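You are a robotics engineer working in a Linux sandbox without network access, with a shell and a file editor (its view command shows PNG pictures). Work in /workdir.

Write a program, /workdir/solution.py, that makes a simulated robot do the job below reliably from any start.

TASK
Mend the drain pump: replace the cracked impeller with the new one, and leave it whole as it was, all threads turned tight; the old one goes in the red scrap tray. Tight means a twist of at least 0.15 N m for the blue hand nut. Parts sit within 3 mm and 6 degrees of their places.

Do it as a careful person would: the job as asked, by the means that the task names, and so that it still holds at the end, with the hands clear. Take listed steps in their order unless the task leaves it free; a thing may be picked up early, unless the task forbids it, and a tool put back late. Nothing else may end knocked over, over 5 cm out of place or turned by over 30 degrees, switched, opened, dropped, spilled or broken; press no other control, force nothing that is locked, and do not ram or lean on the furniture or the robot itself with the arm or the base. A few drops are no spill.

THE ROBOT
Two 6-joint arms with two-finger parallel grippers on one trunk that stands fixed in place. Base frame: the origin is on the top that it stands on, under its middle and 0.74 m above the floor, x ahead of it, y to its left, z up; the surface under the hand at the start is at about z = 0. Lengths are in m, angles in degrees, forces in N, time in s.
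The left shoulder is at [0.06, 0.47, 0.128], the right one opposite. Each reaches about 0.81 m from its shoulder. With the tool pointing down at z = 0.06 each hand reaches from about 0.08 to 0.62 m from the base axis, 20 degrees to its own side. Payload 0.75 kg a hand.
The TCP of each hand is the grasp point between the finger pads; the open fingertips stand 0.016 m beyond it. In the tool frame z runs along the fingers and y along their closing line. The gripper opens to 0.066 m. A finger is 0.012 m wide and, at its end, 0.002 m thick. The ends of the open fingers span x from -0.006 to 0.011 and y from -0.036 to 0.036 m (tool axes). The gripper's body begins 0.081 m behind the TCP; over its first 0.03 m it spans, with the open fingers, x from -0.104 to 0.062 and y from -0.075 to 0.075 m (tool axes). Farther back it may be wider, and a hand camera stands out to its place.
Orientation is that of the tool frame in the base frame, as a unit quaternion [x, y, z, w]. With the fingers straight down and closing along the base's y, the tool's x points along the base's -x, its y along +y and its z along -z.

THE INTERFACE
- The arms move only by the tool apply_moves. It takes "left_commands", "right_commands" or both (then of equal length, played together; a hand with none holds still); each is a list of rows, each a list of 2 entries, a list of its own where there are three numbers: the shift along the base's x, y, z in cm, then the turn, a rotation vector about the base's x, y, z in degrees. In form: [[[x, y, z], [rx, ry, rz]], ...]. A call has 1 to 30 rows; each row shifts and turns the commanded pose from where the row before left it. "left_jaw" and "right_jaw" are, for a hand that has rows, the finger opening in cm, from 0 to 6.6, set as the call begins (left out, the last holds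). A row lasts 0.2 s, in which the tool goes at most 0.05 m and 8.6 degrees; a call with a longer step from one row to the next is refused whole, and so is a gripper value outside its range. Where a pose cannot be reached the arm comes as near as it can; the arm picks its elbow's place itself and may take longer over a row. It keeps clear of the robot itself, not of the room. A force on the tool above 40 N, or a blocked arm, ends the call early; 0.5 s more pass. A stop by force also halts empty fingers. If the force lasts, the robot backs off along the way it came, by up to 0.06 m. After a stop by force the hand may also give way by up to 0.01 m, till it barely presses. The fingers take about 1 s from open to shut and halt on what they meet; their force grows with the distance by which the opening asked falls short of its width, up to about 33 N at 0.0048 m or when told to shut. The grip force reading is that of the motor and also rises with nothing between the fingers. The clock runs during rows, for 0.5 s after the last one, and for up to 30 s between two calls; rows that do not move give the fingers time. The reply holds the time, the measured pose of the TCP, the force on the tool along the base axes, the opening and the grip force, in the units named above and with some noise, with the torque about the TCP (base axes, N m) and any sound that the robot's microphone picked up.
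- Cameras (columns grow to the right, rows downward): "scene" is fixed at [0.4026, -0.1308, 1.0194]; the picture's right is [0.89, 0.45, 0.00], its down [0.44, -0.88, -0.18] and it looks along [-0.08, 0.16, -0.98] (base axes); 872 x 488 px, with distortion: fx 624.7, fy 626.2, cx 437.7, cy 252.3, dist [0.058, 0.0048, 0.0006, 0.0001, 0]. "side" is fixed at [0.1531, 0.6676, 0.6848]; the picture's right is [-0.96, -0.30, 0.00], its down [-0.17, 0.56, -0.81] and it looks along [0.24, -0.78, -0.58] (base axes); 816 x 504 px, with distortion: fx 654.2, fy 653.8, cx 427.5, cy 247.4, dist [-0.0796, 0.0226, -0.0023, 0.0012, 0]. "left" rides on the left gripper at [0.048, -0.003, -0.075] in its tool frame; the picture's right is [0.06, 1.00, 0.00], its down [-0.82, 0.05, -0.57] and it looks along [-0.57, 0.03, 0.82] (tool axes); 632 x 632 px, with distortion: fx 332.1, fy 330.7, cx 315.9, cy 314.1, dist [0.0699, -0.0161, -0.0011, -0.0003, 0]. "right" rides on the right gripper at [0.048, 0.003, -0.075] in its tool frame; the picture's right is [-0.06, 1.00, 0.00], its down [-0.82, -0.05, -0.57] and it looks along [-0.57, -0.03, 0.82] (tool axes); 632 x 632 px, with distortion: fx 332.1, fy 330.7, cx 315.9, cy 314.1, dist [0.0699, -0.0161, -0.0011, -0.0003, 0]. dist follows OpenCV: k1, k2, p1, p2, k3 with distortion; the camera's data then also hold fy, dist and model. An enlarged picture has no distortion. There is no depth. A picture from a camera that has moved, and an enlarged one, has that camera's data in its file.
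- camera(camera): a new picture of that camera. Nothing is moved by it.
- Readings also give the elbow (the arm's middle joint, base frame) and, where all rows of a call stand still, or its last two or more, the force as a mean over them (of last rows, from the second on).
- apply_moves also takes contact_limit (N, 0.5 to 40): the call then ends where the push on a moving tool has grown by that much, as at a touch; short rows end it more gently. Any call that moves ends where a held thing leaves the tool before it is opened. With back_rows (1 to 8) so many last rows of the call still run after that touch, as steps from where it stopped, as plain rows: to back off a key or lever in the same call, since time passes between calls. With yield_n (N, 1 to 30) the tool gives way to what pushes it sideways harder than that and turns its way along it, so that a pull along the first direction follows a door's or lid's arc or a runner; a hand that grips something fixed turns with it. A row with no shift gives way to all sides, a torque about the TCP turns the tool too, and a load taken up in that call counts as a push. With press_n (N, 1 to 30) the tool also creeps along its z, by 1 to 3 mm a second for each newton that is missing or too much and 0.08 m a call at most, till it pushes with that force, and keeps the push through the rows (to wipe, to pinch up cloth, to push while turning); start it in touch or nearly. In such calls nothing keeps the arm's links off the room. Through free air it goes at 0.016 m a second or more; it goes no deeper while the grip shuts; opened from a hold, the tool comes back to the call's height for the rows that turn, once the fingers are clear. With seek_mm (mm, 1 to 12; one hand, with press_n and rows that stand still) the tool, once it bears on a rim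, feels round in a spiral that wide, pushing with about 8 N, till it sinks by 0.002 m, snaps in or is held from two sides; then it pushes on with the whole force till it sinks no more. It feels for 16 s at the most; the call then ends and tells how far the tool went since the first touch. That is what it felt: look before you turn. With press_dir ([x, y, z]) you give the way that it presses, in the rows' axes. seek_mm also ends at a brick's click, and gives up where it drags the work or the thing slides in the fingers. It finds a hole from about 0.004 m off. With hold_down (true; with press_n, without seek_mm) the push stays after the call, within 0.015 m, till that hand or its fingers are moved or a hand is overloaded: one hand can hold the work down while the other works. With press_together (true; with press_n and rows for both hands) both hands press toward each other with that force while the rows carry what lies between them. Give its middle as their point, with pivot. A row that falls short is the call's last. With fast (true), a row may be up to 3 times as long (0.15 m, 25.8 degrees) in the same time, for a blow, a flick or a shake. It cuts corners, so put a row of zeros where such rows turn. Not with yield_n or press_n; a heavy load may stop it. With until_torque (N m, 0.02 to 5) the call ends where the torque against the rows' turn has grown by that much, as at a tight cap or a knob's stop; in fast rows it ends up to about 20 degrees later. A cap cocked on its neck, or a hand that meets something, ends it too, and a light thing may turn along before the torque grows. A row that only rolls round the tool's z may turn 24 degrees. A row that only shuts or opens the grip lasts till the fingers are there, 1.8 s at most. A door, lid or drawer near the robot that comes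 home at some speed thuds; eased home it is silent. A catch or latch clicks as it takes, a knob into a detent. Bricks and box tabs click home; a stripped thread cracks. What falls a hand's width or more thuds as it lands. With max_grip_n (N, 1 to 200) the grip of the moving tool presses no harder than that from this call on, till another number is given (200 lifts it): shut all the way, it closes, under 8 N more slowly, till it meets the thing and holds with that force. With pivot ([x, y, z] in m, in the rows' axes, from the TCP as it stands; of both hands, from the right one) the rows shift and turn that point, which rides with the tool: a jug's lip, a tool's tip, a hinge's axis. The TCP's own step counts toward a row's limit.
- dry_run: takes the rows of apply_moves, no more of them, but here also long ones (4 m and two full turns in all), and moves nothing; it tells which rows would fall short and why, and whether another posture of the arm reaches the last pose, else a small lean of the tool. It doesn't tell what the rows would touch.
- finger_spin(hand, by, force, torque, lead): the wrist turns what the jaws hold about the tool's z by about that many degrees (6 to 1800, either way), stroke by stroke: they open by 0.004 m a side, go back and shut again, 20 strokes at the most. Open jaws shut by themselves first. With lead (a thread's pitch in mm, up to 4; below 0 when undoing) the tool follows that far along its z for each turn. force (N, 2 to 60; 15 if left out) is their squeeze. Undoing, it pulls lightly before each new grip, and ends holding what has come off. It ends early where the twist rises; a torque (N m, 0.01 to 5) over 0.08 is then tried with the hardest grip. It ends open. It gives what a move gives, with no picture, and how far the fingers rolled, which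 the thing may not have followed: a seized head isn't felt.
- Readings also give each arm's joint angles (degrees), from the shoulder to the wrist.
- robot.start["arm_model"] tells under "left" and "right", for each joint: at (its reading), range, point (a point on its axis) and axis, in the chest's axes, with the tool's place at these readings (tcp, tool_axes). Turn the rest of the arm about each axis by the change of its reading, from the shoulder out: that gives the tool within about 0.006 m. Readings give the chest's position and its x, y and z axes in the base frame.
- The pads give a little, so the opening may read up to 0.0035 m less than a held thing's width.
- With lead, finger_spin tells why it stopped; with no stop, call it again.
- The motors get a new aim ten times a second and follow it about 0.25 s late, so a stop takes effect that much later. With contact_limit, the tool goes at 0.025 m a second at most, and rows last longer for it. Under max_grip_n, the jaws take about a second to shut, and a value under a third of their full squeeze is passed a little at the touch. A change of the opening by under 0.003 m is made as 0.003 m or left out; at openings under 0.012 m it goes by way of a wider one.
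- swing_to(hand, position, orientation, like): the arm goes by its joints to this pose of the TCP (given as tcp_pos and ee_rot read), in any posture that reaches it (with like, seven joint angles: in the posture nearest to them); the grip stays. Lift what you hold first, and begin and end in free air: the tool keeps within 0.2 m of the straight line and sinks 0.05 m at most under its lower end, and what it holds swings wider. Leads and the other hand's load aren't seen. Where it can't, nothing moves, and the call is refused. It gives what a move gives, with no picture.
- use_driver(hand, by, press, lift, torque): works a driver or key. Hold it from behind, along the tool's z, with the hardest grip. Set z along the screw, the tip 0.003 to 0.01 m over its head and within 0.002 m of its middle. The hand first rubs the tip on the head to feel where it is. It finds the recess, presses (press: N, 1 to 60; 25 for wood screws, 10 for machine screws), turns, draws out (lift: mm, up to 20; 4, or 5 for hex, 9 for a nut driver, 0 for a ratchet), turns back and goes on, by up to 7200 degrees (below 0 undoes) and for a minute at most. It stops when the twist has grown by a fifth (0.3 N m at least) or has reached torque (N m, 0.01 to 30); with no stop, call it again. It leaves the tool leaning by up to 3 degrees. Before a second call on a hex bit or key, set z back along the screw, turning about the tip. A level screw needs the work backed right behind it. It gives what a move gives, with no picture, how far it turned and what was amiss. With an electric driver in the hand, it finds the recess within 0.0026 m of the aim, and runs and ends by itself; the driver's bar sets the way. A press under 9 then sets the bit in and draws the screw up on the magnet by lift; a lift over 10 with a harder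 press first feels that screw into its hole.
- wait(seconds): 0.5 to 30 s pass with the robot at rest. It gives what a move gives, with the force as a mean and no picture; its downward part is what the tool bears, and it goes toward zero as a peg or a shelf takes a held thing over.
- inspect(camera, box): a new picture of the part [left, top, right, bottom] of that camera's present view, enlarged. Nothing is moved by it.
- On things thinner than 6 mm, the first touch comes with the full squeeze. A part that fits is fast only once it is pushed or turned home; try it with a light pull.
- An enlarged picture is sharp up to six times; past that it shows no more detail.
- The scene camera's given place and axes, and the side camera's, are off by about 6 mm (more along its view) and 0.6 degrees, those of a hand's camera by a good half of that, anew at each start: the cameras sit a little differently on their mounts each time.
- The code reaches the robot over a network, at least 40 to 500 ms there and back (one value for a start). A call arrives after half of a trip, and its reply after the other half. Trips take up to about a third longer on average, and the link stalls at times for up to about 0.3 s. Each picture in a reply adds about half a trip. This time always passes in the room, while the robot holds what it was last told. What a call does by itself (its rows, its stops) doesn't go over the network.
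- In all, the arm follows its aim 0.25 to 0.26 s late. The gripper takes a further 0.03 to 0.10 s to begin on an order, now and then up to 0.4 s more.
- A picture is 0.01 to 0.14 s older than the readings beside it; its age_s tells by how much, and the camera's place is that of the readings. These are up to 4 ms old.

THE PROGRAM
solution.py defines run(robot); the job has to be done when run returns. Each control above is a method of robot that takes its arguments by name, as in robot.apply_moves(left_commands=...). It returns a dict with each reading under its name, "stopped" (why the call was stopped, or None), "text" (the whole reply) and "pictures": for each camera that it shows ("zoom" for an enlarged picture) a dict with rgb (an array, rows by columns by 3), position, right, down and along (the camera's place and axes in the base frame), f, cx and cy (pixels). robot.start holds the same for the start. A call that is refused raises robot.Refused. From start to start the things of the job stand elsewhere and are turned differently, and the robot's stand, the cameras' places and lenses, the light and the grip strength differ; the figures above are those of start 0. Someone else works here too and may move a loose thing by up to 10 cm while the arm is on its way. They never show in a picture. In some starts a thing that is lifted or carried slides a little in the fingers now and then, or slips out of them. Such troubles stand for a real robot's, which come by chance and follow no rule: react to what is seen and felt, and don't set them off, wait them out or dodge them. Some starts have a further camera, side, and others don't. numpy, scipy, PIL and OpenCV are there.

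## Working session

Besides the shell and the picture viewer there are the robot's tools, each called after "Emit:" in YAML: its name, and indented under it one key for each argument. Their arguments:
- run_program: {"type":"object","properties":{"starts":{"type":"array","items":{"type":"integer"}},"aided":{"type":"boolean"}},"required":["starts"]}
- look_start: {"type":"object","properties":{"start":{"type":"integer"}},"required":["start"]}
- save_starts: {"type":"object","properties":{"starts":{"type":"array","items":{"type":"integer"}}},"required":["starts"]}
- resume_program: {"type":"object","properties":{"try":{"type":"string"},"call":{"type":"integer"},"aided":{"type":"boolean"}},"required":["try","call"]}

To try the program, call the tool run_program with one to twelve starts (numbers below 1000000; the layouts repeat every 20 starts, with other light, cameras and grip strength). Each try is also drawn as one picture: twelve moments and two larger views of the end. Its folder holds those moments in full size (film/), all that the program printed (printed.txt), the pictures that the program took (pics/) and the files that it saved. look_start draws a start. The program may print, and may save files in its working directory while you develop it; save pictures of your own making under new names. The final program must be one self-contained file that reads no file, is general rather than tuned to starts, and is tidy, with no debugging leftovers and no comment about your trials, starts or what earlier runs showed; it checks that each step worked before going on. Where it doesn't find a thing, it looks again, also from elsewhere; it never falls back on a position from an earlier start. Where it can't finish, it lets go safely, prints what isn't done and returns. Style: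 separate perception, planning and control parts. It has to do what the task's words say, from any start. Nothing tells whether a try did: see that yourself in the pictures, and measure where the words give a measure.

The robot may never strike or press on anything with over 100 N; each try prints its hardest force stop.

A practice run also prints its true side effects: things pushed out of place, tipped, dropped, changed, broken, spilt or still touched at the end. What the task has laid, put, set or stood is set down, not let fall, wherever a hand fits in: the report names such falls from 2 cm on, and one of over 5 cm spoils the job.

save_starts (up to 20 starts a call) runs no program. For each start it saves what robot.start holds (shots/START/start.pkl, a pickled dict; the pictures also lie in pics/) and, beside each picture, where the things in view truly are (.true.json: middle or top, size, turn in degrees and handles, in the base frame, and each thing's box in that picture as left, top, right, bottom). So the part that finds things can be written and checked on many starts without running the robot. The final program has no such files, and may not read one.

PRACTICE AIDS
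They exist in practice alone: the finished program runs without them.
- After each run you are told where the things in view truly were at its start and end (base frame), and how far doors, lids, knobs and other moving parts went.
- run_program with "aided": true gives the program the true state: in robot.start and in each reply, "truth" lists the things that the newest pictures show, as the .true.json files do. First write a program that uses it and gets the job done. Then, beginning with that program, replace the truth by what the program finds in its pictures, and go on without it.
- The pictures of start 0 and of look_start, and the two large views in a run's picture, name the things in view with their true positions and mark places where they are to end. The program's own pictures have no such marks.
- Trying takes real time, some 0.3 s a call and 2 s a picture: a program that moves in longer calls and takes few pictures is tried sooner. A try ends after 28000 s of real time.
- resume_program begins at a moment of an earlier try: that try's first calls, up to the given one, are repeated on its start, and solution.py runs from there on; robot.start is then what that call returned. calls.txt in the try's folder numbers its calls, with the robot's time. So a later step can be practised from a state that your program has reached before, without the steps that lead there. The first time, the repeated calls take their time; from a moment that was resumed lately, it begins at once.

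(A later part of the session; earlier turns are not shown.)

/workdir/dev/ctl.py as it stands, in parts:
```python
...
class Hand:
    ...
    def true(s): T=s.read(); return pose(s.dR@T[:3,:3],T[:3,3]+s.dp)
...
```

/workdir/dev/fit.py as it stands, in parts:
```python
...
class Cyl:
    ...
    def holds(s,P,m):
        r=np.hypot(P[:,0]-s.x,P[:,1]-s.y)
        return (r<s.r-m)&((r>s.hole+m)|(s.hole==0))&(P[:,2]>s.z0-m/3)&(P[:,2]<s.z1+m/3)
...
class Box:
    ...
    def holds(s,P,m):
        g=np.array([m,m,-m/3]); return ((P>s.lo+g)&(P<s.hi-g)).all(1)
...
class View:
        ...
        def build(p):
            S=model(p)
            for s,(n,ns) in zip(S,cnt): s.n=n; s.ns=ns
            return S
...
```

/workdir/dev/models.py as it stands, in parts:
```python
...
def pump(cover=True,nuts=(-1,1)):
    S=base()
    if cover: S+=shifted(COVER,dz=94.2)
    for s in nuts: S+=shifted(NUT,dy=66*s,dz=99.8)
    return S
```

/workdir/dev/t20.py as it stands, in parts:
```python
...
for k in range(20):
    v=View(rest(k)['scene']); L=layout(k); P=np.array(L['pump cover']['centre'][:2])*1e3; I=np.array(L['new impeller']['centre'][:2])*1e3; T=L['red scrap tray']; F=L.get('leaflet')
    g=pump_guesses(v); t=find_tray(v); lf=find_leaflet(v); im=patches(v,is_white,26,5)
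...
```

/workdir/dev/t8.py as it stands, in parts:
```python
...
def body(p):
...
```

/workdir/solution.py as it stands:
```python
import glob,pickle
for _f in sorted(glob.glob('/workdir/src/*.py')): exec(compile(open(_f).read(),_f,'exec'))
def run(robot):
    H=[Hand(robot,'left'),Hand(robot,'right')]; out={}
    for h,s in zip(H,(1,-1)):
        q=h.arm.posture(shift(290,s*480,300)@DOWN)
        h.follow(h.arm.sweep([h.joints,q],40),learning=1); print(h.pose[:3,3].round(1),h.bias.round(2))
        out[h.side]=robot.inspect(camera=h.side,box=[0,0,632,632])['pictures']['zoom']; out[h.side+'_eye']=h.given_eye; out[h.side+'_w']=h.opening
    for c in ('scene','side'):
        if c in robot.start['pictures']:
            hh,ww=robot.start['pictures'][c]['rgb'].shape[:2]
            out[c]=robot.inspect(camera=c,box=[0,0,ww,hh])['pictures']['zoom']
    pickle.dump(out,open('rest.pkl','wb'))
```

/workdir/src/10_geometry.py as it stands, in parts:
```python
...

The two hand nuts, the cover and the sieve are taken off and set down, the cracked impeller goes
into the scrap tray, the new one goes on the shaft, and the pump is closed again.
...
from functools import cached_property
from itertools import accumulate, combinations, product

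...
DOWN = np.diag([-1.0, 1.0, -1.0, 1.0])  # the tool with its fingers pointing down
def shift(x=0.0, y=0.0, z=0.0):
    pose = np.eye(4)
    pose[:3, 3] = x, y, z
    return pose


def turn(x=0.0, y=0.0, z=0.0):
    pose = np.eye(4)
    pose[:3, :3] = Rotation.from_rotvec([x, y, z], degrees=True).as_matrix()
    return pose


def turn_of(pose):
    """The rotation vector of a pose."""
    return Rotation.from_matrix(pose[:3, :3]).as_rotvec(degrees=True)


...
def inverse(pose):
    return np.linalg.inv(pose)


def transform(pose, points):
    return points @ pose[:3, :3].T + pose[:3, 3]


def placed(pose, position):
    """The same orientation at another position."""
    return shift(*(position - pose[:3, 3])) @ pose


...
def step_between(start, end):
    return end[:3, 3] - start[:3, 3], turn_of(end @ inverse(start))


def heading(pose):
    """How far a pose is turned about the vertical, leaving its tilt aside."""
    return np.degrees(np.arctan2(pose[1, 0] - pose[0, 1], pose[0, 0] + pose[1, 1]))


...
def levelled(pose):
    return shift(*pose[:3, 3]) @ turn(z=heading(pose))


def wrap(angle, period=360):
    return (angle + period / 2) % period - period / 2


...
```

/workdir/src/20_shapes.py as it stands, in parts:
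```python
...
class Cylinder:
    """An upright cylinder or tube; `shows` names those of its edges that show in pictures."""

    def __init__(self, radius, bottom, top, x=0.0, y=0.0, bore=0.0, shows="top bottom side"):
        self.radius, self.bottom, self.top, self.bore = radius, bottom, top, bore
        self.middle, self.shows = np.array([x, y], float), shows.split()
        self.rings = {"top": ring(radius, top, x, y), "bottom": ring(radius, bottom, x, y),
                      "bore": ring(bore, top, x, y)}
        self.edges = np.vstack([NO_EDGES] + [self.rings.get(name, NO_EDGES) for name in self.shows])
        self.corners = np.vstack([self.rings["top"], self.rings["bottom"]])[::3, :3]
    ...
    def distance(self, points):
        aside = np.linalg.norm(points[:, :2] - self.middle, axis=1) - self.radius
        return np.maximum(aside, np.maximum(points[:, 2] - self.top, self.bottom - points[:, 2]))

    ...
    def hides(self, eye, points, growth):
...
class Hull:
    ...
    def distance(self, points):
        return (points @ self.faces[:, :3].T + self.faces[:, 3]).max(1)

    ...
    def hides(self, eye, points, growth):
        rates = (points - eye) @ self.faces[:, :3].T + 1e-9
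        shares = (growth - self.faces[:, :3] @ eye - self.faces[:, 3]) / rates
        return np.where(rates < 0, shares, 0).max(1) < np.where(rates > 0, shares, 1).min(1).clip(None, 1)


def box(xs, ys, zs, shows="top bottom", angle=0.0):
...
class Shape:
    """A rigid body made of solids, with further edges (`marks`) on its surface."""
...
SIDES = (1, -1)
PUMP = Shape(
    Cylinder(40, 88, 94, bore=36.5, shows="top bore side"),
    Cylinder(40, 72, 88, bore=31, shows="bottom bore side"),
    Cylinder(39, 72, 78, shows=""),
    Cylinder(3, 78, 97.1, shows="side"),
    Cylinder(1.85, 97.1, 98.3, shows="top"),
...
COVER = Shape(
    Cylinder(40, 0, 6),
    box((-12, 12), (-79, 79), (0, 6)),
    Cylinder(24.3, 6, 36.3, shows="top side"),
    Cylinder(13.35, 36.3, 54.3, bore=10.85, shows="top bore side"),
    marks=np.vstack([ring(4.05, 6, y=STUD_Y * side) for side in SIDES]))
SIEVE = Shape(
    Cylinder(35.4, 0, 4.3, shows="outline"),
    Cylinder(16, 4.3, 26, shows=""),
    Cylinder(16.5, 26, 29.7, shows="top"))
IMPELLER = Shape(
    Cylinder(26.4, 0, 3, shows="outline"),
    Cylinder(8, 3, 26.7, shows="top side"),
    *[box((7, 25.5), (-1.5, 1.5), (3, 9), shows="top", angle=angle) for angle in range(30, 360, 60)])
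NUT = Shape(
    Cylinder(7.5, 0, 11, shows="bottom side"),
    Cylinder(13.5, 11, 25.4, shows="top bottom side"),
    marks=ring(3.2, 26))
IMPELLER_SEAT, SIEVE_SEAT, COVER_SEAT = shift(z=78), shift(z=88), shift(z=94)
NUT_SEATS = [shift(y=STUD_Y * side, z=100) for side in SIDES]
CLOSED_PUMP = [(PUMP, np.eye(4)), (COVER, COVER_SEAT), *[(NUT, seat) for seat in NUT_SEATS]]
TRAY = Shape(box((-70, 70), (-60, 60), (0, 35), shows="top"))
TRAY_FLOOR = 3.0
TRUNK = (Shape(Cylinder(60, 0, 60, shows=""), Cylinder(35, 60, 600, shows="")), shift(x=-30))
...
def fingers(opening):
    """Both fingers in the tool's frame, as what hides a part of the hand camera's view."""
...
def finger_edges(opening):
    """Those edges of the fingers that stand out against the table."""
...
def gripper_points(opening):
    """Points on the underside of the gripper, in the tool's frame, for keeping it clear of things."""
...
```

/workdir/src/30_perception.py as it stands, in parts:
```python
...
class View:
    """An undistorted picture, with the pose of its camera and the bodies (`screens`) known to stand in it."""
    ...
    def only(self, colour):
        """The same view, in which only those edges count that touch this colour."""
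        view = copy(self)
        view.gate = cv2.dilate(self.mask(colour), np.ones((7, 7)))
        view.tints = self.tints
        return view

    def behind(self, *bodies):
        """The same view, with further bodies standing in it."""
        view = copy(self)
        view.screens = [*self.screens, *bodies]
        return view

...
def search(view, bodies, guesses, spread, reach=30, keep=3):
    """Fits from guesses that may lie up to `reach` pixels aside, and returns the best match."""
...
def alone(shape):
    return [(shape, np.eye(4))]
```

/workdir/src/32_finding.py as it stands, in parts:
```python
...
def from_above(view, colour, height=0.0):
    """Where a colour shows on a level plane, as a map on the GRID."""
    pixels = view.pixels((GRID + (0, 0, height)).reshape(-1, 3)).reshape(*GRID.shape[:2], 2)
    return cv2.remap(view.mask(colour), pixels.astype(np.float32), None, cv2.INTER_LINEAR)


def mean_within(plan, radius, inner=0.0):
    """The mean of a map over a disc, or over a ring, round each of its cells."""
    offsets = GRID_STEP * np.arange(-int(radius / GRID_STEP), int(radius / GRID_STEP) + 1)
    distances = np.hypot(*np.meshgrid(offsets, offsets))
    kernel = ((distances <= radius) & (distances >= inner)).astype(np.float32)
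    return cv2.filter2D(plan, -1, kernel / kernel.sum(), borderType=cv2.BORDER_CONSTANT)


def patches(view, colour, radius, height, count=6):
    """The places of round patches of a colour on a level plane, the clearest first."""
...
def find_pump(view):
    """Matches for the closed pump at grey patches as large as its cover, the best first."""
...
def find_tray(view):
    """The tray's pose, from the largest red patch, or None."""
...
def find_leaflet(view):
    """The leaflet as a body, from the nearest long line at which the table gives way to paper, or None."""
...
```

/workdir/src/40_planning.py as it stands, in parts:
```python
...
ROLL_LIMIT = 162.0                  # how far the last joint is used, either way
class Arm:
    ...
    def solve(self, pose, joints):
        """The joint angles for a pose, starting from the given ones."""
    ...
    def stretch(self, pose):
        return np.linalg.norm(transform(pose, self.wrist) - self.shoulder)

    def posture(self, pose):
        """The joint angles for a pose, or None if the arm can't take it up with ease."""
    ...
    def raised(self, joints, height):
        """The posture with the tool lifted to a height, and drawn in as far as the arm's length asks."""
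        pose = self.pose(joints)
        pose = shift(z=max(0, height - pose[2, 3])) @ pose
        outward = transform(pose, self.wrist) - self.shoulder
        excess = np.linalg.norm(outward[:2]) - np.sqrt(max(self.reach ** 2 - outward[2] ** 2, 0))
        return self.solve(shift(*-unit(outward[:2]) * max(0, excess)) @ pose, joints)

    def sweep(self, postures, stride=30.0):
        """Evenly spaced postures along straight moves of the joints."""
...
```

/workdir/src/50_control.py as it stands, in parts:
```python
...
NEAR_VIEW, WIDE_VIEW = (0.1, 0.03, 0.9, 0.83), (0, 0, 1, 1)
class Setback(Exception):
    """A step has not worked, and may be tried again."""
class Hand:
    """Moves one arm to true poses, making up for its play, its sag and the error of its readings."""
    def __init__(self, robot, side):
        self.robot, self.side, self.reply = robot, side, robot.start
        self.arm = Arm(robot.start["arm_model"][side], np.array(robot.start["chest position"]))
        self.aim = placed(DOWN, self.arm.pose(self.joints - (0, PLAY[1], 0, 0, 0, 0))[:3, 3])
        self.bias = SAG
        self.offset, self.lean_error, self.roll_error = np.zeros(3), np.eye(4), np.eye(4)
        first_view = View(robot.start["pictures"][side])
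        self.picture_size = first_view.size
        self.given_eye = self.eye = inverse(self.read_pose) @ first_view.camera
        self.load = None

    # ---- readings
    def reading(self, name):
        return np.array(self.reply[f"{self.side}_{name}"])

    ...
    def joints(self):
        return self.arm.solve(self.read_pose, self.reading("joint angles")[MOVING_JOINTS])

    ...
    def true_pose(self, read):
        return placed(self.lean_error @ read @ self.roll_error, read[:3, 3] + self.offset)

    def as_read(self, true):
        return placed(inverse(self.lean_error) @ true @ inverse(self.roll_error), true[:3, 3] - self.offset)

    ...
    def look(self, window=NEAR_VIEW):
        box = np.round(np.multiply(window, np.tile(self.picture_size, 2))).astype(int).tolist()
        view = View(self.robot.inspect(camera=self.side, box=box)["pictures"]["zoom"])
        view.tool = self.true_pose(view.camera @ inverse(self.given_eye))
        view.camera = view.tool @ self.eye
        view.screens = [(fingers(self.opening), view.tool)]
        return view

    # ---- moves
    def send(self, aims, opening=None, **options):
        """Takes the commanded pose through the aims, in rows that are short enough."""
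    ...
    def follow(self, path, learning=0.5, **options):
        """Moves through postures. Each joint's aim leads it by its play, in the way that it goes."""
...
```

```bash
cd /workdir; python3 - <<'E'
p='src/20_shapes.py'; s=open(p).read()
s=s.replace('''TRAY = Shape(box((-70, 70), (-60, 60), (0, 35), shows="top"))''','''TRAY = Shape(*[wall for side in SIDES for wall in (
    box((65 * side, 70 * side), (-60, 60), (0, 35)), box((-70, 70), (55 * side, 60 * side), (0, 35)))])''')
open(p,'w').write(s)
E
cat > src/34_parts.py <<'E'
# ======================================================================================
# Perception: the parts, and what is known of the bench
# ======================================================================================

@dataclass(eq=False)
class Part:
    name: str
    shape: Shape
    colour: Callable
    radius: float       # of the patch that it makes, seen from above
    grip_height: float  # of the TCP over its underside
    grip_width: float
    seat: np.ndarray    # its place in the pump's frame
    mouth: float        # the height in the pump at which it begins to slide onto its place
    period: float       # the turn after which it looks the same; 0 if it is round
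    fitted: bool = True
    pose: np.ndarray = None

    @property
    def opening(self):
        return self.grip_width + 16

    def turned(self, pose, spacing):
        """The pose in all the headings that look different."""
        return [pose @ turn(z=angle) for angle in np.arange(0, max(self.period, 1), spacing)]


class Bench:
    """Where the pump, its parts and the other things stand."""

    def __init__(self):
        self.nuts = [Part("hand nut", NUT, is_blue, 13.5, 23.5, 27, seat, 118.3, 0) for seat in NUT_SEATS]
        self.cover = Part("cover", COVER, is_grey, 38, 55, 27, COVER_SEAT, 118.3, 180)
        self.sieve = Part("sieve", SIEVE, is_green, 35, 26, 33, SIEVE_SEAT, 94, 0)
        self.old_impeller = Part("cracked impeller", IMPELLER, is_brown, 26, 27, 16, IMPELLER_SEAT, 98.3, 60)
        self.new_impeller = Part("new impeller", IMPELLER, is_white, 26, 27, 16, IMPELLER_SEAT, 98.3, 60, False)
        self.parts = [*self.nuts, self.cover, self.sieve, self.old_impeller, self.new_impeller]
        self.pump = self.tray = self.leaflet = self.bare = None

    def place_pump(self, pose):
        self.pump = pose
        for part in self.parts:
            if part.fitted:
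                part.pose = pose @ part.seat

    def pump_bodies(self):
        """The pump with the parts that are in it, in its own frame."""
        return alone(PUMP) + [(part.shape, inverse(self.pump) @ part.pose) for part in self.parts if part.fitted]

    def bodies(self, but=None):
        bodies = [TRUNK, self.leaflet, (PUMP, self.pump), (TRAY, self.tray)]
        bodies += [(part.shape, part.pose) for part in self.parts if part is not but]
        return [body for body in bodies if body is not None and body[1] is not None]

    def clearance(self, points, but=None):
        """The least distance from the points to the table or to anything on it."""
        return min(points[:, 2].min(), *[shape.distance(transform(inverse(pose), points))
                                         for shape, pose in self.bodies(but)])


def calibrate_eye(view, opening):
    """The camera's true pose on the tool, from where the fingers show; None if they don't show clearly."""
    guesses = [shift(*view.camera[:3, 2] * depth) @ view.tool for depth in (-8, -4, 0, 4, 8)]
    background = view.only(lambda red, blue, light: light > -1)
    background.screens = []
    match = search(background, alone(finger_edges(opening)), guesses, (5, 5, 5, 0.6, 0.6, 0.6), reach=40, keep=5)
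    return inverse(match.pose) @ view.camera if match.quality > 0.93 else None


def match_part(view, part, guess, spread, reach):
    """The best match for a part near the guess, in any heading."""
    return search(view.only(part.colour), alone(part.shape), part.turned(guess, 7.5), spread, reach, keep=4)


def match_held(view, part, guess):
    """The best match for a part between the fingers, in which it may have slid or swivelled."""
    tool = view.tool
    guesses = [tool @ shift(z=depth) @ turn(y=swivel) @ inverse(tool) @ guess
               for depth, swivel in product((0, -2, 2), (0, -5, 5))]
    return search(view.only(part.colour), alone(part.shape), guesses, (3, 3, 3, 2, 2, 4), reach=24, keep=5)


def stray_places(view, bench, part):
    """Patches of a part's colour that no other thing on the bench accounts for."""
    eye, height = view.camera[:3, 3], part.shape.corners[:, 2].mean()
    places = patches(view, part.colour, part.radius, height)
    return [place for place in places if not any(
        shape.hides(transform(inverse(pose), eye), transform(inverse(pose), place[None, :3, 3]), 4)[0]
        for shape, pose in bench.bodies(but=part))]
E
sed -i 's/^from itertools import accumulate, combinations, product/from itertools import accumulate, product\nfrom typing import Callable/' src/10_geometry.py
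cat >> src/40_planning.py <<'E'


@dataclass
class Plan:
    """How a part gets from where it is to its goal."""
    hand: object
    hold: np.ndarray  # the tool's pose in the part's frame
    goal: np.ndarray


def hold_on(part, angle, lean):
    """The tool's pose in a part's frame, leaning about the line along which the fingers close."""
    return turn(z=angle) @ shift(z=part.grip_height - 8) @ turn(y=lean) @ shift(z=8) @ DOWN


def headroom(bench, part, pose):
    """How far a part is lifted straight up from a pose: clear of the pump, or till the fingers clear the table's things."""
    return part.mouth + 6 - pose[2, 3] if pose[2, 3] > 60 else 45.0


def awkwardness(arm, tool):
    return 0.1 * max(0, arm.stretch(tool) - 520) + 0.04 * abs(heading(tool @ DOWN))


def workable(bench, arm, part, pose, hold):
    """Whether the arm can lift a part from a pose, or lower it there, with the gripper clear of everything."""
    tools = [shift(z=height) @ pose @ hold for height in (headroom(bench, part, pose), 0)]
    if any(arm.posture(tool) is None for tool in tools):
        return False
    points = gripper_points(part.opening)
    return bench.clearance(np.vstack([transform(tool, points) for tool in tools]), but=part) > 6


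def plan_transfer(bench, hands, part, goals, leans):
    """The easiest way to take a part to one of the goals; `goals` gives those for an arm, the best first."""
    options = []
    for hand in hands:
        ends = goals(hand.arm)
        for lean, angle in product(leans, range(0, 360, 15)):
            hold = hold_on(part, angle - heading(part.pose), lean)
            if hand.arm.stretch(part.pose @ hold) < hand.arm.reach:
                cost = 0.5 * abs(lean) + awkwardness(hand.arm, part.pose @ hold)
                options += [(cost + awkwardness(hand.arm, goal @ hold) + 0.01 * rank, Plan(hand, hold, goal))
                            for rank, goal in enumerate(ends) if hand.arm.stretch(goal @ hold) < hand.arm.reach]
    verdicts = {}

    def works(hand, pose, hold):
        key = hand.side, (pose @ hold).round(2).tobytes()
        if key not in verdicts:
            verdicts[key] = workable(bench, hand.arm, part, pose, hold)
        return verdicts[key]

    for _, plan in sorted(options, key=lambda option: option[0]):
        if works(plan.hand, part.pose, plan.hold) and works(plan.hand, plan.goal, plan.hold):
            return plan
    return None


def free_spots(bench, arm, part, count=8):
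    """Places on the bare table to set a part down, well away from other things, the nearest to the pump first."""
    upright = turn(z=heading(part.pose))
    footprint = transform(upright, part.shape.corners[::2])
    roomy = mean_within(bench.bare, np.abs(footprint[:, :2]).max() + 15) > 0.9
    distances = np.linalg.norm(GRID[..., :2] - arm.shoulder[:2], axis=2)
    places = GRID[::10, ::10][(roomy & (distances > 260) & (distances < 460) & (GRID[..., 0] > 90))[::10, ::10]]
    spots = []
    for place in sorted(places, key=lambda place: np.linalg.norm(place - bench.pump[:3, 3])):
        points = footprint + place
        gap = min(shape.distance(transform(inverse(pose), points)) for shape, pose in bench.bodies(but=part))
        if gap > 55 and len(spots) < count:
            spots.append(shift(*place) @ upright)
    return spots


def plan_path(bench, arm, start, end, points, load=None):
    """The lowest path between two postures on which the points, given in the tool's frame, stay clear."""
    for height in range(60, 380, 20):
        over_start, over_end = arm.raised(start, height), arm.raised(end, height)
        crossing = [over_start, *arm.sweep([over_start, over_end], stride=15)]
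        if bench.clearance(np.vstack([transform(arm.pose(joints), points) for joints in crossing]), load) > 14:
            break
    return arm.sweep([start, over_start, over_end, end])
E
python3 - <<'E'
p='/workdir/src/50_control.py'; s=open(p).read()
s=s.replace('''        view.tool = self.true_pose(view.camera @ inverse(self.given_eye))
        view.camera = view.tool @ self.eye
        view.screens = [(fingers(self.opening), view.tool)]
        return view
''','''        self.attach(view, self.true_pose(view.camera @ inverse(self.given_eye)))
        return view

    def attach(self, view, tool):
        view.tool, view.camera, view.screens = tool, tool @ self.eye, [(fingers(self.opening), tool)]

    def correct(self, view, true):
        """Takes in that the tool truly stood at this pose when the view was taken."""
        read = self.as_read(view.tool)
        self.roll_error = turn(z=heading(inverse(read) @ true))
        self.lean_error = placed(true @ inverse(read @ self.roll_error), np.zeros(3))
        self.offset = true[:3, 3] - read[:3, 3]
        self.attach(view, true)
''')
s=s.replace("        self.load = None\n","        self.load = self.held = None  # the part in the fingers, and its pose in the tool's frame\n        self.resting = False\n")
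s+='''
    def settle(self, target, aside=0.6, tries=6):
        """Moves to a pose, and corrects until the readings agree."""
        for _ in range(tries):
            move, rotation = step_between(self.pose, target)
            if np.linalg.norm(move[:2]) < aside and abs(move[2]) < 1.5 and np.linalg.norm(rotation) < 0.8:
                return
            self.move(target)

    def travel(self, bench, target):
        """Goes to a pose over everything that stands in the way."""
        end = self.arm.posture(self.as_read(target))
        if end is None:
            end = wrap(self.arm.solve(self.as_read(target), self.arm.start))
        points = [gripper_points(self.opening), fingers(self.opening).corners]
        if self.load:
            points += [transform(self.held, np.vstack([self.load.shape.corners, self.load.shape.edges[::4, :3]]))]
        self.resting = False
        path = plan_path(bench, self.arm, self.joints, self.arm.raised(end, 0), np.vstack(points), self.load)
        self.follow(path or [end], learning=1)

    def rest(self, bench):
        if not self.resting:
            self.travel(bench, shift(self.arm.shoulder[0] + 230, self.arm.shoulder[1], 300) @ DOWN)
            self.resting = True

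    def lift(self, height, **options):
        self.move(shift(z=height) @ self.pose, **options)

    def lower(self, target, step=4.0):
        """Goes down along the target's plumb line, at most to the target. Tells whether something stopped it."""
        height = self.pose[2, 3] - target[2, 3]
        while height > 0:
            height = max(0, height - step)
            self.move(shift(z=height) @ target, learning=0)
            if self.pose[2, 3] - target[2, 3] - height > 3.2:
                return True
        return False

    def relax(self, **options):
        """Stops pushing against what the hand touches."""
        self.send([self.arm.pose(self.joints + self.bias)], **options)

    def set_jaws(self, opening, **options):
        self.send([self.aim], opening=opening, **options)

    @property
    def twist(self):
        """The last joint's angle, counted anticlockwise as seen from behind the hand."""
        return -self.arm.roll_sign * self.joints[5]

    def roll(self, angle, rise=0.0, rate=23.0, **options):
        """Turns the tool about its own axis, anticlockwise as seen from behind it."""
        shares = np.linspace(0, 1, int(abs(angle) / rate) + 2)[1:]
        self.send([shift(z=rise * share) @ self.aim @ turn(z=-angle * share) for share in shares], **options)
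'''
open(p,'w').write(s)
E
cat > src/60_job.py <<'E'
# ======================================================================================
# Control: the job
# ======================================================================================

LEANS = (0, 8, -8, 16, -16, 24, -24, 32, -32)
THREAD_START = 6.5   # how far over its seat a nut comes off its thread
TIGHT = 0.25         # N m


class Job:
    def __init__(self, robot):
        self.robot, self.bench = robot, Bench()
        self.hands = [Hand(robot, "left"), Hand(robot, "right")]
        self.scene_size = View(robot.start["pictures"]["scene"]).size
        self.scene_error = np.eye(4)

    # ---- looking

    def look_at_scene(self):
        for hand in self.hands:
            hand.rest(self.bench)
        view = View(self.robot.inspect(camera="scene", box=[0, 0, *self.scene_size.tolist()])["pictures"]["zoom"])
        view.camera = self.scene_error @ view.camera
        return view

    def survey(self):
        bench = self.bench
        view = self.look_at_scene()
        for hand in self.hands:
            eye = calibrate_eye(hand.look(WIDE_VIEW), hand.opening)
            if eye is None:
                raise Setback("the fingers don't show clearly")
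            hand.eye = eye
        bench.place_pump(levelled(find_pump(view)[0].pose))
        bench.tray, bench.leaflet = find_tray(view), find_leaflet(view)
        seen_at = bench.pump
        hand = min(self.hands, key=lambda hand: hand.arm.stretch(bench.pump @ DOWN))
        hand.travel(bench, shift(*bench.pump[:2, 3], 195) @ DOWN)
        close = hand.look(WIDE_VIEW)
        guesses = [bench.pump @ turn(z=angle + flip) for angle in range(-9, 10, 3) for flip in (0, 180)]
        match = search(close, CLOSED_PUMP, guesses, (15, 15, 8, 2, 2, 6), reach=80, keep=6)
        if match.quality < 0.55:
            raise Setback("the pump isn't where the scene camera shows it")
        angle = heading(seen_at) + 180 * (abs(wrap(heading(match.pose) - heading(seen_at))) > 90)
        bench.place_pump(shift(*match.pose[:2, 3]) @ turn(z=angle))
        hand.correct(close, bench.pump @ inverse(match.pose) @ close.tool)
        self.scene_error = shift(*(bench.pump - seen_at)[:2, 3])
        view.camera = self.scene_error @ view.camera
        bench.tray, bench.leaflet, bench.bare = find_tray(view), find_leaflet(view), from_above(view, is_table)
        bench.new_impeller.pose = stray_places(view, bench, bench.new_impeller)[0]

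    def take_bearings(self, hand):
        """Corrects the hand's pose by a look at the pump, and the pose of what it holds."""
        bench, view = self.bench, hand.look()
        screened = view
        if hand.load:
            self.check_load(hand, view)
            screened = view.behind((hand.load.shape, view.tool @ hand.held))
        match = search(screened, bench.pump_bodies(), [bench.pump], (6, 6, 6, 2, 2, 3), reach=24)
        if match.quality < 0.7:
            guesses = [shift(z=height) @ bench.pump @ turn(z=angle) for angle in range(-6, 7, 3) for height in (-5, 0, 5)]
            match = search(screened, bench.pump_bodies(), guesses, (8, 8, 8, 2, 2, 4), reach=70, keep=5)
        if match.quality < 0.5:
            raise Setback("the pump doesn't show clearly")
        hand.correct(view, bench.pump @ inverse(match.pose) @ view.tool)
        return view

    def check_load(self, hand, view):
        part = hand.load
        match = match_held(view, part, view.tool @ hand.held)
        if match.quality < 0.4 or hand.opening < part.grip_width - 5:
            raise Setback(f"the {part.name} isn't in the hand")
        hand.held = inverse(view.tool) @ match.pose

    def spot(self, hand, part, reach):
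        """Finds a part that stands on the table in the hand's view."""
        view = hand.look().behind(*self.bench.bodies(but=part))
        match = match_part(view, part, part.pose, (10, 10, 4, 1, 1, 6), reach)
        if match.quality < 0.5:
            raise Setback(f"the {part.name} isn't where it was")
        angle = heading(part.pose) + wrap(heading(match.pose) - heading(part.pose), part.period) if part.period else heading(part.pose)
        part.pose = shift(*match.pose[:3, 3]) @ turn(z=angle)

    # ---- handling

    def plan(self, part, goals, leans):
        plan = plan_transfer(self.bench, self.hands, part, goals, leans)
        if plan is None:
            raise Setback(f"no hand can take the {part.name} to its place")
        for hand in self.hands:
            if hand is not plan.hand:
                hand.rest(self.bench)
        return plan

    def reach_for(self, part, plan):
        """Brings the open fingers round a part."""
        hand, bench = plan.hand, self.bench
        hand.travel(bench, shift(z=max(25, headroom(bench, part, part.pose))) @ part.pose @ plan.hold)
        hand.set_jaws(part.opening)
        if part.fitted:
            self.take_bearings(hand)
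        else:
            tool = part.pose @ plan.hold
            self.spot(hand, part, reach=60)
            plan.hold = placed(inverse(part.pose) @ tool, np.zeros(3))
            plan.hold = hold_on(part, heading(plan.hold @ DOWN), plan.lean)
        hand.settle(shift(z=20) @ part.pose @ plan.hold, aside=1.5)
        hand.move(part.pose @ plan.hold)
        if part.fitted:
            self.take_bearings(hand)
        else:
            self.spot(hand, part, reach=24)
        hand.settle(part.pose @ plan.hold, aside=0.8)

    def grip(self, hand, part):
        hand.set_jaws(0, max_grip_n=200)
        hand.relax()
        if abs(hand.opening - part.grip_width + 1) > 3.5:
            raise Setback(f"the fingers didn't close on the {part.name}")

    def lift_out(self, hand, part):
        hand.load, hand.held = part, inverse(hand.pose) @ part.pose
        height, part.fitted = headroom(self.bench, part, part.pose), False
        hand.move(shift(z=height) @ part.pose @ inverse(hand.held), stride=8)
        part.pose = None
        self.check_load(hand, hand.look())

    def let_go(self, hand):
        part, hand.load = hand.load, None
        part.pose = hand.pose @ hand.held
        hand.relax()
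        hand.set_jaws(part.opening)

    def set_down(self, hand, goal):
        part = hand.load
        hand.travel(self.bench, shift(z=25) @ goal @ inverse(hand.held))
        self.check_load(hand, hand.look())
        hand.move(shift(z=8) @ goal @ inverse(hand.held))
        if not hand.lower(shift(z=-15) @ goal @ inverse(hand.held)):
            raise Setback(f"the {part.name} doesn't meet the table")
        self.let_go(hand)
        part.pose = levelled(part.pose)
        hand.lift(45)

    def insert(self, hand, goal):
        """Slides the held part onto its place in the pump."""
        part = hand.load
        above = shift(z=part.mouth + 3 - goal[2, 3]) @ goal
        hand.travel(self.bench, shift(z=6) @ above @ inverse(hand.held))
        for _ in range(8):
            for _ in range(4):
                self.take_bearings(hand)
                move, rotation = step_between(hand.pose @ hand.held, above)
                if np.linalg.norm(move[:2]) < 0.6 and abs(move[2]) < 2 and np.linalg.norm(rotation[:2]) < 1.5:
                    break
                hand.settle(above @ inverse(hand.held), aside=0.4)
            hand.lower(shift(z=-6) @ goal @ inverse(hand.held))
            self.take_bearings(hand)
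            if (hand.pose @ hand.held)[2, 3] < goal[2, 3] + 1.5:
                return
            hand.relax()
            hand.move(above @ inverse(hand.held))
        raise Setback(f"the {part.name} doesn't go onto its place")

    # ---- the nuts

    def wind_back(self, hand, nut, twist):
        """With open fingers, turns the hand to the start of a stroke and centres it on the nut."""
        hand.set_jaws(nut.opening)
        hand.roll(twist - hand.twist)
        hand.settle(nut.pose @ hold_on(nut, heading(hand.pose @ DOWN) - heading(nut.pose), 0), aside=1.0, tries=4)

    def unscrew(self, hand, nut):
        for _ in range(14):
            self.wind_back(hand, nut, -ROLL_LIMIT)
            self.grip(hand, nut)
            hand.roll(ROLL_LIMIT - hand.twist, rise=0.9)
            nut.pose = shift(z=0.9) @ nut.pose
            before = hand.pose
            hand.lift(5, learning=0)
            if hand.pose[2, 3] - before[2, 3] > 2.5:
                nut.pose = shift(z=hand.pose[2, 3] - before[2, 3]) @ nut.pose
                return
            hand.relax()
        raise Setback("a nut doesn't come off")

    # ---- steps

    def take_off(self, part):
        is_nut = part in self.bench.nuts
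        plan = self.plan(part, lambda arm: free_spots(self.bench, arm, part), (0,) if is_nut else LEANS)
        hand = plan.hand
        self.reach_for(part, plan)
        if is_nut:
            self.unscrew(hand, part)
        else:
            self.grip(hand, part)
        self.lift_out(hand, part)
        if is_nut:
            hand.held = hand.held @ turn(z=heading(inverse(plan.hold @ hand.held)))
        self.set_down(hand, plan.goal)

    def scrap(self, part):
        spots = [self.bench.tray @ shift(z=TRAY_FLOOR) @ turn(z=angle) for angle in range(0, 360, 30)]
        plan = self.plan(part, lambda arm: spots, LEANS)
        self.reach_for(part, plan)
        self.grip(plan.hand, part)
        self.lift_out(plan.hand, part)
        self.set_down(plan.hand, plan.goal)

    def put_on(self, part):
        is_nut = part in self.bench.nuts
        seat = self.bench.pump @ shift(z=THREAD_START * is_nut) @ part.seat
        goals = [seat @ turn(z=angle) for angle in range(0, 360, 15 if is_nut else part.period or 360)]
        plan = self.plan(part, lambda arm: goals, (0,) if is_nut else LEANS)
        hand, tool = plan.hand, plan.goal @ plan.hold
        self.reach_for(part, plan)
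        self.grip(hand, part)
        self.lift_out(hand, part)
        goal = min(goals, key=lambda goal: abs(heading(inverse(tool @ hand.held) @ goal)))
        self.insert(hand, goal)
        self.let_go(hand)
        part.fitted = True
        if is_nut:
            self.screw_on(hand, part)
        hand.lift(25)

    def steps(self):
        bench = self.bench
        return [(self.survey, ()),
                *[(self.take_off, (part,)) for part in (*bench.nuts, bench.cover, bench.sieve)],
                (self.scrap, (bench.old_impeller,)),
                *[(self.put_on, (part,)) for part in (bench.new_impeller, bench.sieve, bench.cover, *bench.nuts)]]


def run(robot):
    for step, arguments in Job(robot).steps():
        step(*arguments)
E
python3 - <<'E'
p='/workdir/src/40_planning.py'; s=open(p).read()
s=s.replace("    hold: np.ndarray  # the tool's pose in the part's frame\n","    hold: np.ndarray  # the tool's pose in the part's frame\n    lean: float\n").replace("Plan(hand, hold, goal)","Plan(hand, hold, lean, goal)")
open(p,'w').write(s)
E
cat > dev/harness.py <<'E'
# ---------------- development harness (appended to the program by dev/build.py) ----------------
import pickle as _pk, io as _io, os as _os, time as _time, traceback as _tb, functools as _ft
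np.set_printoptions(linewidth=220,suppress=True,precision=1)
class _Bot:
    def __init__(s,r): s.r=r; s.start=r.start; s.Refused=r.Refused; s.n=0; s.t=r.start.get('time',0); s.truth=None; s.last=r.start
    def __getattr__(s,k):
        f=getattr(s.r,k)
        def g(**a):
            s.n+=1; r=f(**a); s.t=r.get('time',s.t); s.truth=r.get('truth',s.truth); s.last=r
            if r.get('stopped'): _p('STOP',r['stopped'])
            return r
        return g
_B=None; _depth=[0]; _views=[0]
def _p(*a): print(f'{_B.n:4d} {_B.t:6.1f}'+'  '*_depth[0],*a)
def _sh(T): return 'None' if T is None else f'{np.round(T[:3,3],1)} r{np.round(turn_of(T),1)}'
def _hs(T): return f'{np.round(T[:3,3],1)} lean{np.round(np.degrees(T[:2,2]),1)} yaw{heading(T@DOWN):.0f}'
class _P(_pk.Pickler):
    def persistent_id(s,o):
        if o is _B: return '_B'
        if isinstance(o,(type,Shape)) or callable(o):
            for k,v in globals().items():
                if v is o and not k.startswith('_'): return k
class _U(_pk.Unpickler):
    def persistent_load(s,k): return globals()[k]
def _dump(o,f):
    with open(f,'wb') as h: _P(h).dump(o)
def _wrap(owner,name,before=None,after=None,indent=False):
    f=getattr(owner,name) if owner else globals()[name]
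    @_ft.wraps(f)
    def g(*a,**k):
        if before: before(*a,**k)
        _depth[0]+=indent
        try: r=f(*a,**k)
        finally: _depth[0]-=indent
        if after: after(r,*a,**k)
        return r
    if owner: setattr(owner,name,g)
    else: globals()[name]=g
def _searched(m,view,bodies,guesses,spread,reach=30,keep=3):
    names={id(v):k for k,v in globals().items() if isinstance(v,Shape)}
    d=step_between(guesses[0],m.pose); _p(f'search#{_views[0]}',names.get(id(bodies[0][0]),'?'),len(bodies),f'q={m.quality:.2f} n={m.samples} d',d[0],d[1],'at',m.pose[:3,3])
    _dump(dict(rgb=view.rgb.astype(np.uint8),focal=view.focal,centre=view.centre,camera=view.camera,tool=getattr(view,'tool',None),screens=view.screens,bodies=bodies,guesses=guesses,spread=spread,reach=reach,keep=keep,match=m),f's{_views[0]:03d}.pkl'); _views[0]+=1
_wrap(None,'search',after=_searched)
_wrap(None,'plan_transfer',after=lambda p,b,h,part,*a:_p('plan',p and (p.hand.side,p.lean,_hs(part.pose@p.hold),'->',_hs(p.goal@p.hold))))
_wrap(Hand,'correct',after=lambda r,h,*a:_p('corr',h.offset,turn_of(h.lean_error),round(turn_of(h.roll_error)[2],1),'at',_hs(h.pose),'held '+_sh(DOWN@h.held) if h.load else ''))
_wrap(Hand,'travel',after=lambda r,h,b,t,**k:_p('travel',h.side,_hs(t),'miss',step_between(t,h.pose)[0],'bias',h.bias))
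_wrap(Hand,'settle',after=lambda r,h,t,**k:_p('settle miss',*step_between(t,h.pose)))
def _moved(r,h,t,**k):
    if k.get('learning')==0: _p('  step miss',step_between(t,h.pose)[0],'z',round(h.pose[2,3],1),'F',h.reading('contact_force'))
_wrap(Hand,'move',after=_moved)
_wrap(Hand,'roll',after=lambda r,h,a,**k:_p('roll',round(a),_hs(h.pose),'F',h.reading('contact_force'),'T',h.reading('wrist_torque').tolist(),'w',round(h.opening,1)))
for _n,_f in list(vars(Job).items()):
    if callable(_f) and not _n.startswith('_') and _n not in('steps','plan','take_bearings','check_load','spot'):
        _wrap(Job,_n,before=lambda j,*a,_n=_n,**k:_p('>',_n,*[x.name if isinstance(x,Part) else f'{x.side} w={x.opening:.1f}' for x in a if isinstance(x,(Part,Hand))]),indent=True)
def _truth(only=''):
    r=_B.inspect(camera='scene',box=[0,0,800,480])
    _p('TRUTH',[(t['name'][-8:],[round(1e3*x) for x in t['centre']],t['yaw'],t['tilt']) for t in r.get('truth',[]) if 'centre' in t and only in t['name'] and 'leaf' not in t['name']])
_run=run
def run(robot):
    global _B
    _B=_Bot(robot)
    if RESUME:
        job,_B.n=_U(open(f'/workdir/runs/{RESUME[0]}/job{RESUME[1]}.pkl','rb')).load(); first=RESUME[1]
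        r=_B.wait(seconds=0.5)
        for h in job.hands: h.reply=r
    else: job,first=Job(_B),0
    try:
        if 'experiment' in globals(): return experiment(job)
        for i,(step,arguments) in enumerate(job.steps()):
            if i<first: continue
            _dump((job,_B.n),f'job{i}.pkl'); _p(f'=== step {i}')
            if i>=UNTIL: break
            step(*arguments)
    except Exception: print(_tb.format_exc()[-900:])
E
cat > dev/build.py <<'E'
"""build.py final | build.py dev [run step] [until=N] [exp=file]"""
import sys,glob
src='\n\n'.join(open(f).read() for f in sorted(glob.glob('/workdir/src/*.py')))
if sys.argv[1]=='dev':
    kw=dict(a.split('=') for a in sys.argv[2:] if '=' in a); pos=[a for a in sys.argv[2:] if '=' not in a]
    src+=f"\n\nRESUME={(pos[0],int(pos[1])) if pos else None}\nUNTIL={kw.get('until',99)}\n"+open('/workdir/dev/harness.py').read()
    if 'exp' in kw: src+=open(kw['exp']).read()
    if pos: print([l for l in open(f'/workdir/runs/{pos[0]}/printed.txt') if f'=== step {pos[1]}\n' in l])
open('/workdir/solution.py','w').write(src); compile(src,'s','exec')
E
python3 dev/build.py dev until=6
```

```text
(no output)
```

Emit:
run_program:
  starts: [5]

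```text
start 5: the program ran to its end; ended at 362 s after 229 calls; force stops 0; side effects: dp old is still touched; picture: runs/016_start5/film.png
truly, at the start (base frame, m): new impeller middle [0.169, -0.043, 0.014], turned -121.0 degrees; fluff sieve middle [0.28, 0.1, 0.103], turned -90.0 degrees; pump cover middle [0.28, 0.1, 0.121], turned -90.0 degrees; blue hand nut middle [0.28, 0.166, 0.113], turned -90.0 degrees; blue hand nut middle [0.28, 0.034, 0.113], turned -90.0 degrees; red scrap tray top [0.28, -0.24, 0.003], turned -90.0 degrees; red scrap tray middle [0.28, -0.24, 0.018], turned -90.0 degrees; leaflet middle [0.571, 0.014, 0.133], turned -95.0 degrees
truly, at the end (base frame, m): new impeller middle [0.169, -0.043, 0.014], turned -121.0 degrees; fluff sieve middle [0.424, 0.36, 0.015], turned -90.0 degrees; pump cover middle [0.283, 0.321, 0.027], turned -90.0 degrees; blue hand nut middle [0.167, 0.159, 0.013], turned -16.0 degrees; blue hand nut middle [0.366, 0.22, 0.013], turned -73.0 degrees; cracked impeller middle [0.281, -0.244, 0.041], turned -156.0 degrees; red scrap tray top [0.28, -0.24, 0.003], turned -90.0 degrees; red scrap tray middle [0.28, -0.24, 0.018], turned -90.0 degrees; leaflet middle [0.571, 0.014, 0.133], turned -95.0 degrees
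5.8  1.3  0.6]
 209  330.4       step miss [-0.1 -0.1  2. ] z 26.5 F [-6.5  2.4  7.4]
 210  331.4       step miss [ 2.  -0.6  5.9] z 26.4 F [-2.5  2.1 15.2]
 210  331.4     > let_go left w=32.7
 213  334.9 === step 5
 213  334.9 > scrap cracked impeller
 213  334.9   plan ('right', -16, '[276.4  95.1 104.7] lean[ 7.9 13.7] yaw60', '->', '[ 275.8 -244.    29.7] lean[15.8  0.1] yaw0')
 214  338.0   travel left [290. 470. 300.] lean[0. 0.] yaw0 miss [-0.6 -1.6  1.9] bias [-0.  -0.3 -0.8 -0.5  1.  -0. ]
 214  338.0   > reach_for cracked impeller
 215  343.1     travel right [276.4  95.1 131. ] lean[ 7.9 13.7] yaw60 miss [  1.3   2.4 -12. ] bias [ 0.3 -2.5  1.8 -0.4 -0.9  0.8]
 217  344.6     search#25 PUMP 2 q=0.31 n=579 d [ 1.7 -0.9  1.7] [-0.2 -0.2  1.8] at [279.2  96.1   1.7]
 217  344.6     search#26 PUMP 2 q=0.78 n=609 d [8.5 0.1 3.2] [-1.9 -2.2  8.2] at [286.   97.2  -1.8]
 217  344.6     corr [-3.6 -3.6  2. ] [1.4 1.6 0.6] 2.9 at [274.6  95.2 121.1] lean[ 6.  14.3] yaw58 
 219  347.6     settle miss [-1.  -1.  -0.9] [-0.2  0.1 -0. ]
 221  348.6     search#27 PUMP 2 q=0.77 n=543 d [-0.1  0.4  0.1] [0.1 0.2 0.2] at [277.4  97.4   0.1]
 221  348.6     corr [-3.8 -3.9  1.9] [1.3 1.4 0.5] 3.1 at [275.   93.7 103.5] lean[ 7.9 13.4] yaw60 
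 223  351.3     settle miss [-0.7 -0.2  0.4] [ 0.1  0.  -0.3]
 223  351.3   > grip right w=32.0 cracked impeller
 225  354.0   > lift_out right w=14.2 cracked impeller
 227  355.6     search#28 IMPELLER 1 q=0.62 n=128 d [-0.9 -1.4  0.4] [-3.1 -1.1 -3.9] at [277.4  95.8 102.8]
 227  355.6   > set_down right w=14.2
 228  361.1     travel right [ 275.6 -245.    54.7] lean[17.8  3.6] yaw3 miss [ 1.9 -1.3  3.6] bias [ 0.3 -0.6 -0.6  0.3  0.5  0.1]
 229  361.1     search#29 IMPELLER 1 q=0.27 n=125 d [ 1.4 -0.1  0. ] [ 1.1 -5.2  0.2] at [ 281.6 -245.5   30.1]
Traceback (most recent call last):
  File "solution.py", line 1309, in run
    step(*arguments)
    ~~~~^^^^^^^^^^^^
  File "solution.py", line 1269, in g
    try: r=f(*a,**k)
           ~^^^^^^^^
  File "solution.py", line 1203, in scrap
    self.set_down(plan.hand, plan.goal)
    ~~~~~~~~~~~~~^^^^^^^^^^^^^^^^^^^^^^
  File "solution.py", line 1269, in g
    try: r=f(*a,**k)
           ~^^^^^^^^
  File "solution.py", line 1131, in set_down
    self.check_load(hand, hand.look())
    ~~~~~~~~~~~~~~~^^^^^^^^^^^^^^^^^^^
  File "solution.py", line 1066, in check_load
    raise Setback(f"the {part.name} isn't in the hand")
<run_path>.Setback: the cracked impeller isn't in the hand
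```

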